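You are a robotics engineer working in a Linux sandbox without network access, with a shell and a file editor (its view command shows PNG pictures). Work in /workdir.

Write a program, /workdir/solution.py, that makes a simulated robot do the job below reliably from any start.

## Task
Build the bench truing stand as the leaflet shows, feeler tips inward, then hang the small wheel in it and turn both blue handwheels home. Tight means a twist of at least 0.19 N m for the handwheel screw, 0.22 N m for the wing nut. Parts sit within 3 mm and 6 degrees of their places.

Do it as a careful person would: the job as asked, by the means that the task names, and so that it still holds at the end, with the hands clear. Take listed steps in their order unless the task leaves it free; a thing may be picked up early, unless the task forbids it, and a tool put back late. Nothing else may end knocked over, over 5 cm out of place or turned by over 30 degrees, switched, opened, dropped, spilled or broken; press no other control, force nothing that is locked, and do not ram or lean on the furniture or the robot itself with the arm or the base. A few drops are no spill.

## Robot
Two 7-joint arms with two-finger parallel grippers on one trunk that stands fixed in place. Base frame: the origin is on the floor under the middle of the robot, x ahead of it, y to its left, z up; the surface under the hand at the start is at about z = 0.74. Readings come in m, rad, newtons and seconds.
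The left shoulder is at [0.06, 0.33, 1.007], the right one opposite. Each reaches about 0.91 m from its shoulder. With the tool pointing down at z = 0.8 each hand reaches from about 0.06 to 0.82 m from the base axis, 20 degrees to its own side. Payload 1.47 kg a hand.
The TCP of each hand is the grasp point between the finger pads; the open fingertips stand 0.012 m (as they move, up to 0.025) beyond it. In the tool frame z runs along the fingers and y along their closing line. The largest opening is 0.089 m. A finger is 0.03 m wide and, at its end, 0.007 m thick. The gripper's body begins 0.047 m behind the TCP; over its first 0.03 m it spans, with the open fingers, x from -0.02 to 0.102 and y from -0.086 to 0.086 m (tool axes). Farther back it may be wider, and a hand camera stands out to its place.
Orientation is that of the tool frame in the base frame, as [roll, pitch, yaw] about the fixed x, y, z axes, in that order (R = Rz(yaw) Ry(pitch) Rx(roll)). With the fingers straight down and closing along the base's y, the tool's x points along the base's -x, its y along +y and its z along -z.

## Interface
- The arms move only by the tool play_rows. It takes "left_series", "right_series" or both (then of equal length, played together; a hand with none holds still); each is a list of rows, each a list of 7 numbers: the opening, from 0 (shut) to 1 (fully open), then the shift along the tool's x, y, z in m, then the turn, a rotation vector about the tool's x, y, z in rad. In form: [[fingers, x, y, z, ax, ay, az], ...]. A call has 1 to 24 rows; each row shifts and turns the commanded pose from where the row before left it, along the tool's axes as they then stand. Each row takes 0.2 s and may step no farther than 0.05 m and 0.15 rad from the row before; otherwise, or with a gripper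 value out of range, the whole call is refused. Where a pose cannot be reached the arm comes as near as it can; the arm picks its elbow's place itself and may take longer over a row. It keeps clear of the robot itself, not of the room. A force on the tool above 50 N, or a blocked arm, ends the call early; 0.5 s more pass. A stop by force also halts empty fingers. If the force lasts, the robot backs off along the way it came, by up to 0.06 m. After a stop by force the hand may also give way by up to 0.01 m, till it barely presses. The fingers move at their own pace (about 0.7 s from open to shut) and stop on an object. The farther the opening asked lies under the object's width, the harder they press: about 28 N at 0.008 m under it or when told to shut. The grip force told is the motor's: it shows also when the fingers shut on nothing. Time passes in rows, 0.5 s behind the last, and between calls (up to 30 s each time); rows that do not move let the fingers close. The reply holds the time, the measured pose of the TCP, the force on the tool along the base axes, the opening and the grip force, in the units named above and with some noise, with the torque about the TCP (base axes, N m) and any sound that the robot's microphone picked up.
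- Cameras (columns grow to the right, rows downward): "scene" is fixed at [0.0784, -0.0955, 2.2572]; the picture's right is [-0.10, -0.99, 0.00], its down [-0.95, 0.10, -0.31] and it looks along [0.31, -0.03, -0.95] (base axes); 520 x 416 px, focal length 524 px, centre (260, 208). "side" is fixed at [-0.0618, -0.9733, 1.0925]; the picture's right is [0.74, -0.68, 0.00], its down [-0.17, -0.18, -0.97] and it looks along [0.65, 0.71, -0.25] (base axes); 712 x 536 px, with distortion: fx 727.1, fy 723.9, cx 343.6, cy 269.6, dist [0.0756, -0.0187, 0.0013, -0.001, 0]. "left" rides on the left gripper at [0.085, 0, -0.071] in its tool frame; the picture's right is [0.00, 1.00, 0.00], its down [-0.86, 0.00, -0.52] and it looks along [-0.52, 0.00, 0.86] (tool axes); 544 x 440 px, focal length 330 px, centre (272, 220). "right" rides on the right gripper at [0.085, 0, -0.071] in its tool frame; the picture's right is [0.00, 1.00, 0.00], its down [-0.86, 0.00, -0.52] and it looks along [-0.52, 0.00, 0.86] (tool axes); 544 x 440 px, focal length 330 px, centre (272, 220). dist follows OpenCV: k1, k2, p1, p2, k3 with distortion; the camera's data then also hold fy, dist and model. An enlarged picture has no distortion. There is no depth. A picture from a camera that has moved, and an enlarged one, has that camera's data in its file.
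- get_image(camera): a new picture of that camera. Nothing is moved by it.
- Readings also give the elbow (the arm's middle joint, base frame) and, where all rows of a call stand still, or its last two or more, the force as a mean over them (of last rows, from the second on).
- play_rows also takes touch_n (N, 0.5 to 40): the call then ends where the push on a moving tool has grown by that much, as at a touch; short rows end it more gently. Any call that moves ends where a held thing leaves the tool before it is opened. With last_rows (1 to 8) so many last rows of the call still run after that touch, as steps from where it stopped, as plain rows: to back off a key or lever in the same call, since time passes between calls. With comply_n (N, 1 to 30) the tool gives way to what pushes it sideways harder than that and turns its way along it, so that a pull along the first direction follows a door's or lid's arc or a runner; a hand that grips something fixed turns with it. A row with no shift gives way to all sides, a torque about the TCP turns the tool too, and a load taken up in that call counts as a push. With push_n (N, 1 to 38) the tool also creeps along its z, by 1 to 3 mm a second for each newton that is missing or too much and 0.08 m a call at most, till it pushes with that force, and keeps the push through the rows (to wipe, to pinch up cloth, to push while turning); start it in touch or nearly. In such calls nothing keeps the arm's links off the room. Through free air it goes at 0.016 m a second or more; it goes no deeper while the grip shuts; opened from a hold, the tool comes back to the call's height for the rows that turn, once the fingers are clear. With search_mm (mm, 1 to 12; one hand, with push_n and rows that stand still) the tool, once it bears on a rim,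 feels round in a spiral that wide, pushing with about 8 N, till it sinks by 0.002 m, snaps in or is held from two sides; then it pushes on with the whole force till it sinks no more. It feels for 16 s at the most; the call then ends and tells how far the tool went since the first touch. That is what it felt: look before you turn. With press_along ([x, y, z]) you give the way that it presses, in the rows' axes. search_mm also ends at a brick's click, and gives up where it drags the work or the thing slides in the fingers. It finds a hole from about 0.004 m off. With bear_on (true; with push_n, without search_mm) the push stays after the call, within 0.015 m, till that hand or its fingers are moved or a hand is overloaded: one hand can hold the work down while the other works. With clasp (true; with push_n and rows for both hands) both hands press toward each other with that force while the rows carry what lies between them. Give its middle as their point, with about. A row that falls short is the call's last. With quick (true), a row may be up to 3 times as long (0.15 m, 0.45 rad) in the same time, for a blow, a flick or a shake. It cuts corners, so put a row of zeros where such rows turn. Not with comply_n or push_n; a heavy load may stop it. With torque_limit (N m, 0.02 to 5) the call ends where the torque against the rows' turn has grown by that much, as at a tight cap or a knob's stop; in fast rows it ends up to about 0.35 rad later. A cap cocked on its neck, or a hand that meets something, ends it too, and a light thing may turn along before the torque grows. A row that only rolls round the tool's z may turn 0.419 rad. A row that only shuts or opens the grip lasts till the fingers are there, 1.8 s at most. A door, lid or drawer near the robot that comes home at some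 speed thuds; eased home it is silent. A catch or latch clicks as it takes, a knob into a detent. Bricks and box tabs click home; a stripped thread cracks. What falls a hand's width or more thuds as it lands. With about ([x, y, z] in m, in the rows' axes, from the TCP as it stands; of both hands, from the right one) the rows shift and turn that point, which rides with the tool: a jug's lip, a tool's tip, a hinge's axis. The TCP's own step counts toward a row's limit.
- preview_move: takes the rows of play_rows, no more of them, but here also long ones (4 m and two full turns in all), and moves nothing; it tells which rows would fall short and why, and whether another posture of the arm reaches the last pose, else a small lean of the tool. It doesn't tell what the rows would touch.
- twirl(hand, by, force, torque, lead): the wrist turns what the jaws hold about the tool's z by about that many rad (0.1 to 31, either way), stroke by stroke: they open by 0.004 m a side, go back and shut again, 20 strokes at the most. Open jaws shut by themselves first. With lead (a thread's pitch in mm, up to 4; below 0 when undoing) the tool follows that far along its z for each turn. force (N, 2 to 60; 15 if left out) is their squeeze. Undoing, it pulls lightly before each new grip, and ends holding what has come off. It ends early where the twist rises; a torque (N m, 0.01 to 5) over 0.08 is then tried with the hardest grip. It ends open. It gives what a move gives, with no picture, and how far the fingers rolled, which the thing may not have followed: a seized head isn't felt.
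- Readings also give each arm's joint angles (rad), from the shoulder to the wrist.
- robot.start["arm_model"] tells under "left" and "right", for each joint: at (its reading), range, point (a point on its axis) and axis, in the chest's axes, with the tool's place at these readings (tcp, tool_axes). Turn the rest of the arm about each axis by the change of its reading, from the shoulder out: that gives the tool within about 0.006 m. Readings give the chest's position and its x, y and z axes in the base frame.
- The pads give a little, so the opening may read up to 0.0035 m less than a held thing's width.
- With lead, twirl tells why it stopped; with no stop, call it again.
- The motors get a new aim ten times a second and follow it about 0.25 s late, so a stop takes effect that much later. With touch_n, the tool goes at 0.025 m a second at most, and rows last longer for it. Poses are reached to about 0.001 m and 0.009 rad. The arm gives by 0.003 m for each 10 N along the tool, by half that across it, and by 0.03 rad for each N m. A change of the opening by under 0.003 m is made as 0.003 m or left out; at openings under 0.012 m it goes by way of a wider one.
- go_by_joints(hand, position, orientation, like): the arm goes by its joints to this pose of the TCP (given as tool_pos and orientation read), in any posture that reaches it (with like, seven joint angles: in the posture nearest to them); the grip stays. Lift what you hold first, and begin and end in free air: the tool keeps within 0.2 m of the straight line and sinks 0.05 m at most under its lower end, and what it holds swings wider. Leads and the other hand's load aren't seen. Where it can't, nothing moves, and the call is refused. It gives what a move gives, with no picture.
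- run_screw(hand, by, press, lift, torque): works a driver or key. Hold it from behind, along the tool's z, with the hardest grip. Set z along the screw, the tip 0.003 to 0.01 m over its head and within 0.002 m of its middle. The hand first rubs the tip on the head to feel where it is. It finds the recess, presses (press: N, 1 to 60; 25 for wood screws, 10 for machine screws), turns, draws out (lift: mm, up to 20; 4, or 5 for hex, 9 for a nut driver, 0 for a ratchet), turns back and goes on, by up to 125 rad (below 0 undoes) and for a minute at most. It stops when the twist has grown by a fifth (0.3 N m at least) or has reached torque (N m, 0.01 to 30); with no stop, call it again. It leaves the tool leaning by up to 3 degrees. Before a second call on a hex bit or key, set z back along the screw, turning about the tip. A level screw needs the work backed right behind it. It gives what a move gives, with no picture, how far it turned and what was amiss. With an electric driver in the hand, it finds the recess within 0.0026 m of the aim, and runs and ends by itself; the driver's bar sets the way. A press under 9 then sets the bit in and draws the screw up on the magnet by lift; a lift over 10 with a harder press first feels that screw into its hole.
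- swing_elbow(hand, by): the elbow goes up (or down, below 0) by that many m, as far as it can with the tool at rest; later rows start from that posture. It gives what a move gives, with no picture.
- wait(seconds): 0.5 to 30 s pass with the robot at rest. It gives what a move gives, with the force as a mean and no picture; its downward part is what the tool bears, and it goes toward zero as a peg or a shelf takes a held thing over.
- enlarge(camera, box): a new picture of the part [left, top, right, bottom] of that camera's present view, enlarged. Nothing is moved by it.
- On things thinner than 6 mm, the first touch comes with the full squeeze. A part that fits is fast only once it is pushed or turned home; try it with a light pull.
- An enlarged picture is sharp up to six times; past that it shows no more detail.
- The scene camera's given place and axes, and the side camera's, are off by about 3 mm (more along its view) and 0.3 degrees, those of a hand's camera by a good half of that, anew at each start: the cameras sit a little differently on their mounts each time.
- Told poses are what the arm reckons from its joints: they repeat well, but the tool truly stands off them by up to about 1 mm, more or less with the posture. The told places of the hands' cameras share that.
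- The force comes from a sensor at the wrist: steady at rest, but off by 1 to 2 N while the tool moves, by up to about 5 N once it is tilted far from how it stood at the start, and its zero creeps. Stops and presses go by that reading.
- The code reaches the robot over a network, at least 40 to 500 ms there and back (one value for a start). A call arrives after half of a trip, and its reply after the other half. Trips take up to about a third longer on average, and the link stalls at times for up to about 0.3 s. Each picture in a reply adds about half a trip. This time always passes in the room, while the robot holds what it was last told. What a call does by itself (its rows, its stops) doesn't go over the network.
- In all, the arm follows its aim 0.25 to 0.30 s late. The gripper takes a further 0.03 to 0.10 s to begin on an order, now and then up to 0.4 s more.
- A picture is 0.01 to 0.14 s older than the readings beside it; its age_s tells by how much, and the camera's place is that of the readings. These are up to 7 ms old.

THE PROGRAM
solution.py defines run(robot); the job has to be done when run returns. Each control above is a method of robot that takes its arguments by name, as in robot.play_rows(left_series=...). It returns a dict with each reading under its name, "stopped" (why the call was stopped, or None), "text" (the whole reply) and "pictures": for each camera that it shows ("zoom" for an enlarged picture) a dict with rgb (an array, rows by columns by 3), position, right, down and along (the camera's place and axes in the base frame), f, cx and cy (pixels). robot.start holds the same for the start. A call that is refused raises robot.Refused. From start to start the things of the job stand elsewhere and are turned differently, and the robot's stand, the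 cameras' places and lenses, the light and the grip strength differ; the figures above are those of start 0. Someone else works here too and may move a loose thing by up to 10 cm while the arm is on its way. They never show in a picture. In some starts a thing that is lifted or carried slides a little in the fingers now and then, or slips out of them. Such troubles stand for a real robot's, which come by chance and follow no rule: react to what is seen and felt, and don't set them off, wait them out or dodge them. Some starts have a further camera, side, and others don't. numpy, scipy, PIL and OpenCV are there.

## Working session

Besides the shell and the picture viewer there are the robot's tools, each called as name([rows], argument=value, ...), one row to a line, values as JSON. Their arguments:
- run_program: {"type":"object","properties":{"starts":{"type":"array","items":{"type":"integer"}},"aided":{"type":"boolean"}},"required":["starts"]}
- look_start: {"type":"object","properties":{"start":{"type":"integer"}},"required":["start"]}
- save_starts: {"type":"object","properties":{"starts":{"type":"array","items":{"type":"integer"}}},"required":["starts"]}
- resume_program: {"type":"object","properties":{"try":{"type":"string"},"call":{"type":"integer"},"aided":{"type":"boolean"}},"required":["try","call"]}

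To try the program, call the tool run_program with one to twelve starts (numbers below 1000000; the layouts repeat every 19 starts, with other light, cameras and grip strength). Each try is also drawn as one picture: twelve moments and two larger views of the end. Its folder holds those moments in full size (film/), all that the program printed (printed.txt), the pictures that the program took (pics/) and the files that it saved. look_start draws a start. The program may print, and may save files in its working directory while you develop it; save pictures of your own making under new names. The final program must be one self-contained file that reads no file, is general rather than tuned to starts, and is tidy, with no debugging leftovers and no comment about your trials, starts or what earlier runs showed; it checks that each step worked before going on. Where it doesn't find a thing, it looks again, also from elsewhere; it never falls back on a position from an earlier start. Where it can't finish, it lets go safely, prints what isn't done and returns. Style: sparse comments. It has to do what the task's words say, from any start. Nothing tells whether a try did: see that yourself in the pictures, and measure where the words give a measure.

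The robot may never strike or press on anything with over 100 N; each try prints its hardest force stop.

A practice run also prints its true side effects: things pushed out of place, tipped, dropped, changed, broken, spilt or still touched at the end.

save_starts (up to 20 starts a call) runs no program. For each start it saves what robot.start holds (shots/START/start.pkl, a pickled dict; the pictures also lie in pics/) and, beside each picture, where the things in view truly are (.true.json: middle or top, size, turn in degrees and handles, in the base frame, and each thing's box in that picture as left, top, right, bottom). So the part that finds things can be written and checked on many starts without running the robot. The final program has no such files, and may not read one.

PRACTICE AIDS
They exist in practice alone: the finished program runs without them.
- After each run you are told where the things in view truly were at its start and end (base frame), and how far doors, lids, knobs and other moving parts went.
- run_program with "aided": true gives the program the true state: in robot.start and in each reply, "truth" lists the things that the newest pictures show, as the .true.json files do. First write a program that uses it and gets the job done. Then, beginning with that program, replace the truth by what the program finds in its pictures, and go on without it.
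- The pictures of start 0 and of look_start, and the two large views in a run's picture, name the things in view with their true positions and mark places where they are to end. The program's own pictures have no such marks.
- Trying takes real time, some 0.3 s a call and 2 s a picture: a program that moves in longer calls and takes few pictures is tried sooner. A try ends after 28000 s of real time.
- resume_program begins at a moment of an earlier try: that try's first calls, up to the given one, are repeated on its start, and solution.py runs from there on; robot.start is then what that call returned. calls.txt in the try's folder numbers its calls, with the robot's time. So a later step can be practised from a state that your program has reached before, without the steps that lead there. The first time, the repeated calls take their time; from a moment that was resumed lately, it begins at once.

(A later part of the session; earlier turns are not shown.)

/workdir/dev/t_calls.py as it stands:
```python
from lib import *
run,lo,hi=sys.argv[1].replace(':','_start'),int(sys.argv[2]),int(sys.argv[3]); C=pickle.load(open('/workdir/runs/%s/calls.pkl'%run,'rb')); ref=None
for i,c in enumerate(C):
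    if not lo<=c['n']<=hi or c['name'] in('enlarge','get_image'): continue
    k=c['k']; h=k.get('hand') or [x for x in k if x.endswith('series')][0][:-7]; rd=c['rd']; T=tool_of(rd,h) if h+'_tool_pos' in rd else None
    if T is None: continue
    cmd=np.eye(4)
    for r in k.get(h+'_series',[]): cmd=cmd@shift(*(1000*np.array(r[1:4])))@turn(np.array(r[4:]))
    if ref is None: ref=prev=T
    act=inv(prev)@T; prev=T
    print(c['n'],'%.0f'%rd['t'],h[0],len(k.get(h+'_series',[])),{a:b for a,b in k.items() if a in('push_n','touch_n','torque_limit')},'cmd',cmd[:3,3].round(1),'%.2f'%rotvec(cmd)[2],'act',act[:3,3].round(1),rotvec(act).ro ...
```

```bash
cd /workdir && ./lg 048:145 188 226 140; ./lg 041:111 410 440 140; cd dev; python3 t_calls.py 048:145 206 217; python3 t_calls.py 041:111 424 433; cd ..; ./mm 6 0.42 $(for n in 198 208 211 219 223 227 247 254 260 272 279 287; do echo 053_start221/pics/${n}_zoom.png; done); grep -n "def hop" -A34 src/f_arm.py; grep -n "def back_off" -A22 src/f_arm.py
```

```text
188 stand 0.82 (0.3 -0.3 1.2) 0.17; mounted 0.77 0.12 0.00 (-0 -0.1 0.3) 0.05 ERR (0.3 0.1 1.4); === site 6; plan wing nut right 56 False; 
192 relocate wing nut 0.75 (0.9 1.4 -0) 0.35 ERR (-1.2 3.1 -0.1); 
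204 gripped wing nut 34.80 (-0.2 0.8 -0.8) (-1.1 0.6 0.7); 
210 held 1.10 1.03 (-0.4 0.1 -0.1) (0.1 -0.1 -0.9); 
213 row 7 (right hand): the force on the tool passed its limit at 50 N (the readings are from after the stop); set down True (0.8 0.9 1.1 1.2) (0.3 -0.8 0.3) (1.4 -0.4 0.6) ERR (4.6 -3.5 -0.3); 
216 relocate wing nut 0.67 (0 -2.4 -0) 15.22 ERR (4.4 -3.5 1); plan wing nut right 3 False; 
221 relocate wing nut 0.71 (-1.1 0.8 0) 0.13 ERR (3.3 -2.7 1); 

414 relocate wing nut 0.67 (-0.4 -0.7 -0) 0.70; 
421 gripped wing nut 34.80 (-0.3 -0.4 -1.9) (1.2 -0.7 1); 
425 held 0.89 0.80 (0.6 -0 0) (0.1 -0.1 0.1); 
429 set down True (0.1 0.1 0.1 0.1) (0.5 0.2 1.2) (-1.4 -0.1 1.3); 
430 row 1 (right hand): the force on the tool passed its limit at 50 N (the readings are from after the stop); 
432 relocate wing nut 0.71 (-2.5 1.6 0.1) 16.67; plan wing nut left 3 False; 
439 relocate wing nut 0.76 (-0.5 -0.1 0) 0.09; 
206 359 r 0 {} cmd [0. 0. 0.] 0.00 act [0. 0. 0.] [0. 0. 0.] at [0. 0. 0.] F [-1.  1.  0.] g34.8 [ 0.44  0.24  0.03  1.96 -0.28  1.41  1.58] 
207 362 r 0 {} cmd [0. 0. 0.] 0.00 act [-126.   -44.7  -19.3] [ 0.4  -0.24 -1.34] at [-31.5 127.5 -31.4] F [-0.  0. -0.] g34.8 [0.48 0.27 0.06 1.99 0.16 1.2  0.18] 
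208 364 r 0 {} cmd [0. 0. 0.] 0.00 act [  19.2 -105.5    2.9] [ 0.27  0.31 -1.24] at [-42.6 234.2 -31.9] F [1. 0. 0.] g34.8 [ 0.53  0.3   0.09  2.02  0.6   0.99 -1.23] 
209 366 r 0 {} cmd [0. 0. 0.] 0.00 act [58.1 87.5  7.4] [-0.17  0.08 -0.54] at [ 45.5 288.  -52.6] F [1. 0. 0.] g34.8 [ 0.52  0.53  0.11  1.78  0.65  0.82 -1.8 ] 
211 368 r 2 {} cmd [-11.7  -0.1  19.4] 0.02 act [-11.3  -0.6  19. ] [-0.   -0.    0.02] at [ 45.1 287.6 -74.7] F [ 1. -0.  0.] g34.8 [ 0.52  0.56  0.12  1.79  0.66  0.78 -1.8 ] 
212 370 r 6 {'touch_n': 3} cmd [-10.5   0.2  18.2] 0.00 act [-10.7   0.3  18.8] [0. 0. 0.] at [ 45.2 287.7 -96.3] F [ 1. -0.  0.] g34.8 [ 0.52  0.61  0.13  1.79  0.67  0.74 -1.83] 
213 373 r 7 {'touch_n': 2.5} cmd [-3.8  0.1  6.5] 0.00 act [-3.4 -0.2  3.7] [-0. -0.  0.] at [  45.4  286.6 -101.2] F [ 1. -0.  1.] g34.8 [ 0.51  0.62  0.13  1.79  0.68  0.73 -1.84]  row 7 (right hand): the force on the to
214 375 r 1 {} cmd [0. 0. 0.] 0.00 act [-0.2  1.3 -0.6] [ 0. -0. -0.] at [  46.8  286.6 -100.8] F [ 1. -0.  1.] g43.2 [ 0.51  0.62  0.13  1.78  0.67  0.74 -1.83] 
215 377 r 4 {} cmd [ -0.1   0.2 -48. ] 0.00 act [ -0.1  -0.3 -47.9] [0. 0. 0.] at [ 55.5 264.4 -59.3] F [ 1. -0.  0.] g43.2 [ 0.48  0.52  0.11  1.8   0.64  0.83 -1.81] 
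217 381 r 0 {} cmd [0. 0. 0.] 0.00 act [ 72.6 -33.2 -55.1] [-0.04 -0.26  1.16] at [ 12.4 285.9  24.9] F [ 1. -0.  0.] g43.2 [ 0.66  0.42  0.03  1.66  0.34  1.12 -0.27] 
424 814 r 0 {} cmd [0. 0. 0.] 0.00 act [0. 0. 0.] [0. 0. 0.] at [0. 0. 0.] F [-2. -0.  1.] g34.8 [0.52 0.14 0.02 2.25 0.22 1.06 0.45] 
426 816 r 2 {} cmd [ 8.   0.  22.3] 0.00 act [ 8.3  0.8 22.7] [ 0. -0.  0.] at [ -0.1  -0.8 -24.2] F [-2. -1.  1.] g34.8 [0.52 0.19 0.03 2.27 0.22 0.99 0.44] 
427 818 r 6 {'touch_n': 3} cmd [ 7.1  0.  19.7] -0.00 act [ 7.5 -0.5 19.5] [0. 0. 0.] at [  0.3  -0.3 -45.1] F [-2. -0.  1.] g34.8 [0.52 0.24 0.03 2.28 0.23 0.93 0.42] 
428 820 r 7 {'touch_n': 2.5} cmd [2.6 0.  7.1] 0.00 act [1.4 0.1 3.4] [-0.  0.  0.] at [  0.4  -0.4 -48.8] F [-1. -0.  0.] g34.8 [0.52 0.24 0.03 2.28 0.23 0.92 0.42]  row 6 (right hand): the force on the to
429 821 r 4 {'touch_n': 2.5} cmd [1.2 0.  3.4] 0.00 act [ 0.4 -0.1 -0.1] [0. 0. 0.] at [  0.8  -0.3 -48.8] F [-1. -0.  1.] g34.8 [0.52 0.25 0.03 2.28 0.23 0.92 0.42]  row 3 (right hand): the force on the to
430 822 r 1 {} cmd [0. 0. 0.] 0.00 act [-0.3  0.2  0.5] [ 0. -0.  0.] at [  0.3  -0.5 -49.2] F [-2. -0.  1.] g43.2 [0.52 0.25 0.03 2.28 0.23 0.92 0.42]  row 1 (right hand): the force on the to
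431 824 r 5 {} cmd [ -0.1   0.1 -48. ] 0.00 act [ -0.    0.1 -48.3] [0. 0. 0.] at [16.9 -1.3 -3.8] F [-2. -0.  1.] g43.5 [0.5  0.18 0.02 2.2  0.21 1.06 0.44] 
433 828 r 0 {} cmd [0. 0. 0.] 0.00 act [  13.2  210.5 -162.8] [0.12 0.18 0.32] at [  75.4 -214.7  144.6] F [-1.  0.  1.] g43.5 [-0.03 -0.17  0.01  2.16  0.1   1.31  0.33] 
['198_zoom.png', '208_zoom.png', '211_zoom.png', '219_zoom.png', '223_zoom.png', '227_zoom.png', '247_zoom.png', '254_zoom.png', '260_zoom.png', '272_zoom.png', '279_zoom.png', '287_zoom.png']
265:    def hop(self, goal, joints, splits=2):
266-        start, posture = self.aim, self.joints
267-        try:
268-            stopped = self.swing(goal, joints)
269-        except Refusal:
270-            if not splits:
271-                raise
272-            half = (posture + joints) / 2
273-            self.hop(self.chain.forward(half[None])[0][0], half, splits - 1)
274-            return self.hop(goal, joints, splits - 1)
275-        if stopped:
276-            met = moved(self.pose, 25 * unit((goal - start)[:3, 3])) @ hand_hull(self.gap)
277-            self.swing(start, posture)
278-            raise Bumped(self.side, met)
279-        self.confirm(goal, stopped)
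280-        self.tare = self.force
281-
282-    def back_off(self, fixed):
283-        """Draws the empty hand straight away from whatever is still beside or between its fingers."""
284-        def free(T):
285-            return min(self.clearance(T[None], gap, fixed)[0] for gap in (0, self.opening))
286-
287-        for far, way in itertools.product((20, 40, 60), (-self.aim[:3, 2], Z)) if free(self.aim) < 5 else ():
288-            goal = moved(self.aim, far * way)
289-            room_left = self.clearance(glide(self.aim, goal, np.linspace(0, 1, 7)), self.opening, fixed)
290-            if free(goal) > 8 and room_left.min() > min(room_left[0], 3) - 1 and self.reaches(goal[None]):
291-                note('back off', far, way, free(self.aim))
292-                return self.move(goal, 12)
293-
294-    def travel(self, goal, fixed, gap=None):
295-        """Goes round the fixed boxes to the goal, in hops that bow but little."""
296-        if not self.held and apart(self.aim, goal)[0] > 30:
297-            self.back_off(fixed)
298-        if gap is not None and gap < self.opening - 1:
299-            self.set_gap(gap)
282:    def back_off(self, fixed):
283-        """Draws the empty hand straight away from whatever is still beside or between its fingers."""
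284-        def free(T):
285-            return min(self.clearance(T[None], gap, fixed)[0] for gap in (0, self.opening))
286-
287-        for far, way in itertools.product((20, 40, 60), (-self.aim[:3, 2], Z)) if free(self.aim) < 5 else ():
288-            goal = moved(self.aim, far * way)
289-            room_left = self.clearance(glide(self.aim, goal, np.linspace(0, 1, 7)), self.opening, fixed)
290-            if free(goal) > 8 and room_left.min() > min(room_left[0], 3) - 1 and self.reaches(goal[None]):
291-                note('back off', far, way, free(self.aim))
292-                return self.move(goal, 12)
293-
294-    def travel(self, goal, fixed, gap=None):
295-        """Goes round the fixed boxes to the goal, in hops that bow but little."""
296-        if not self.held and apart(self.aim, goal)[0] > 30:
297-            self.back_off(fixed)
298-        if gap is not None and gap < self.opening - 1:
299-            self.set_gap(gap)
300-        if max(apart(self.aim, goal)) > 0.01:
301-            Q = self.route(goal, fixed, 20)
302-            Q = Q if len(Q) else self.route(goal, fixed, 90)
303-            if not len(Q):
304-                raise Trouble(f'the {self.side} arm finds no free way')
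```

View /tmp/m.png

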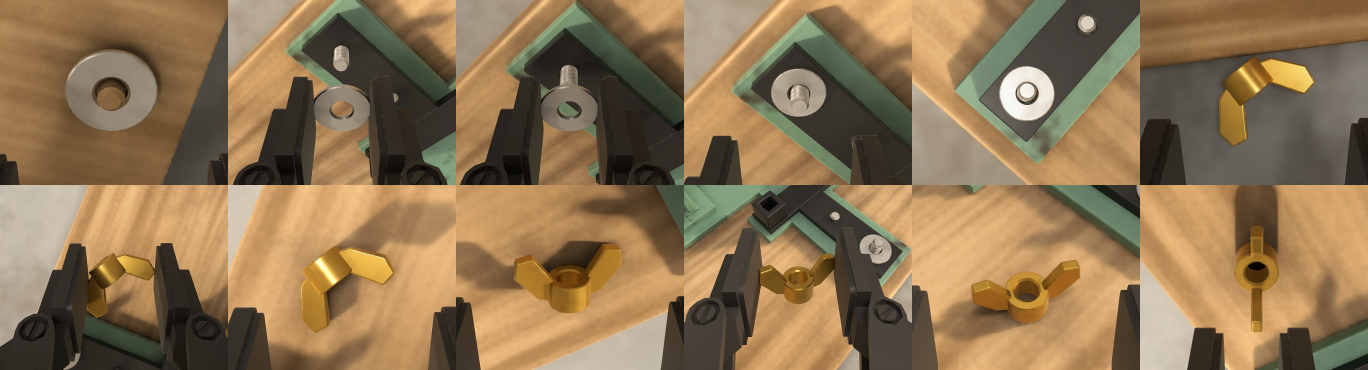

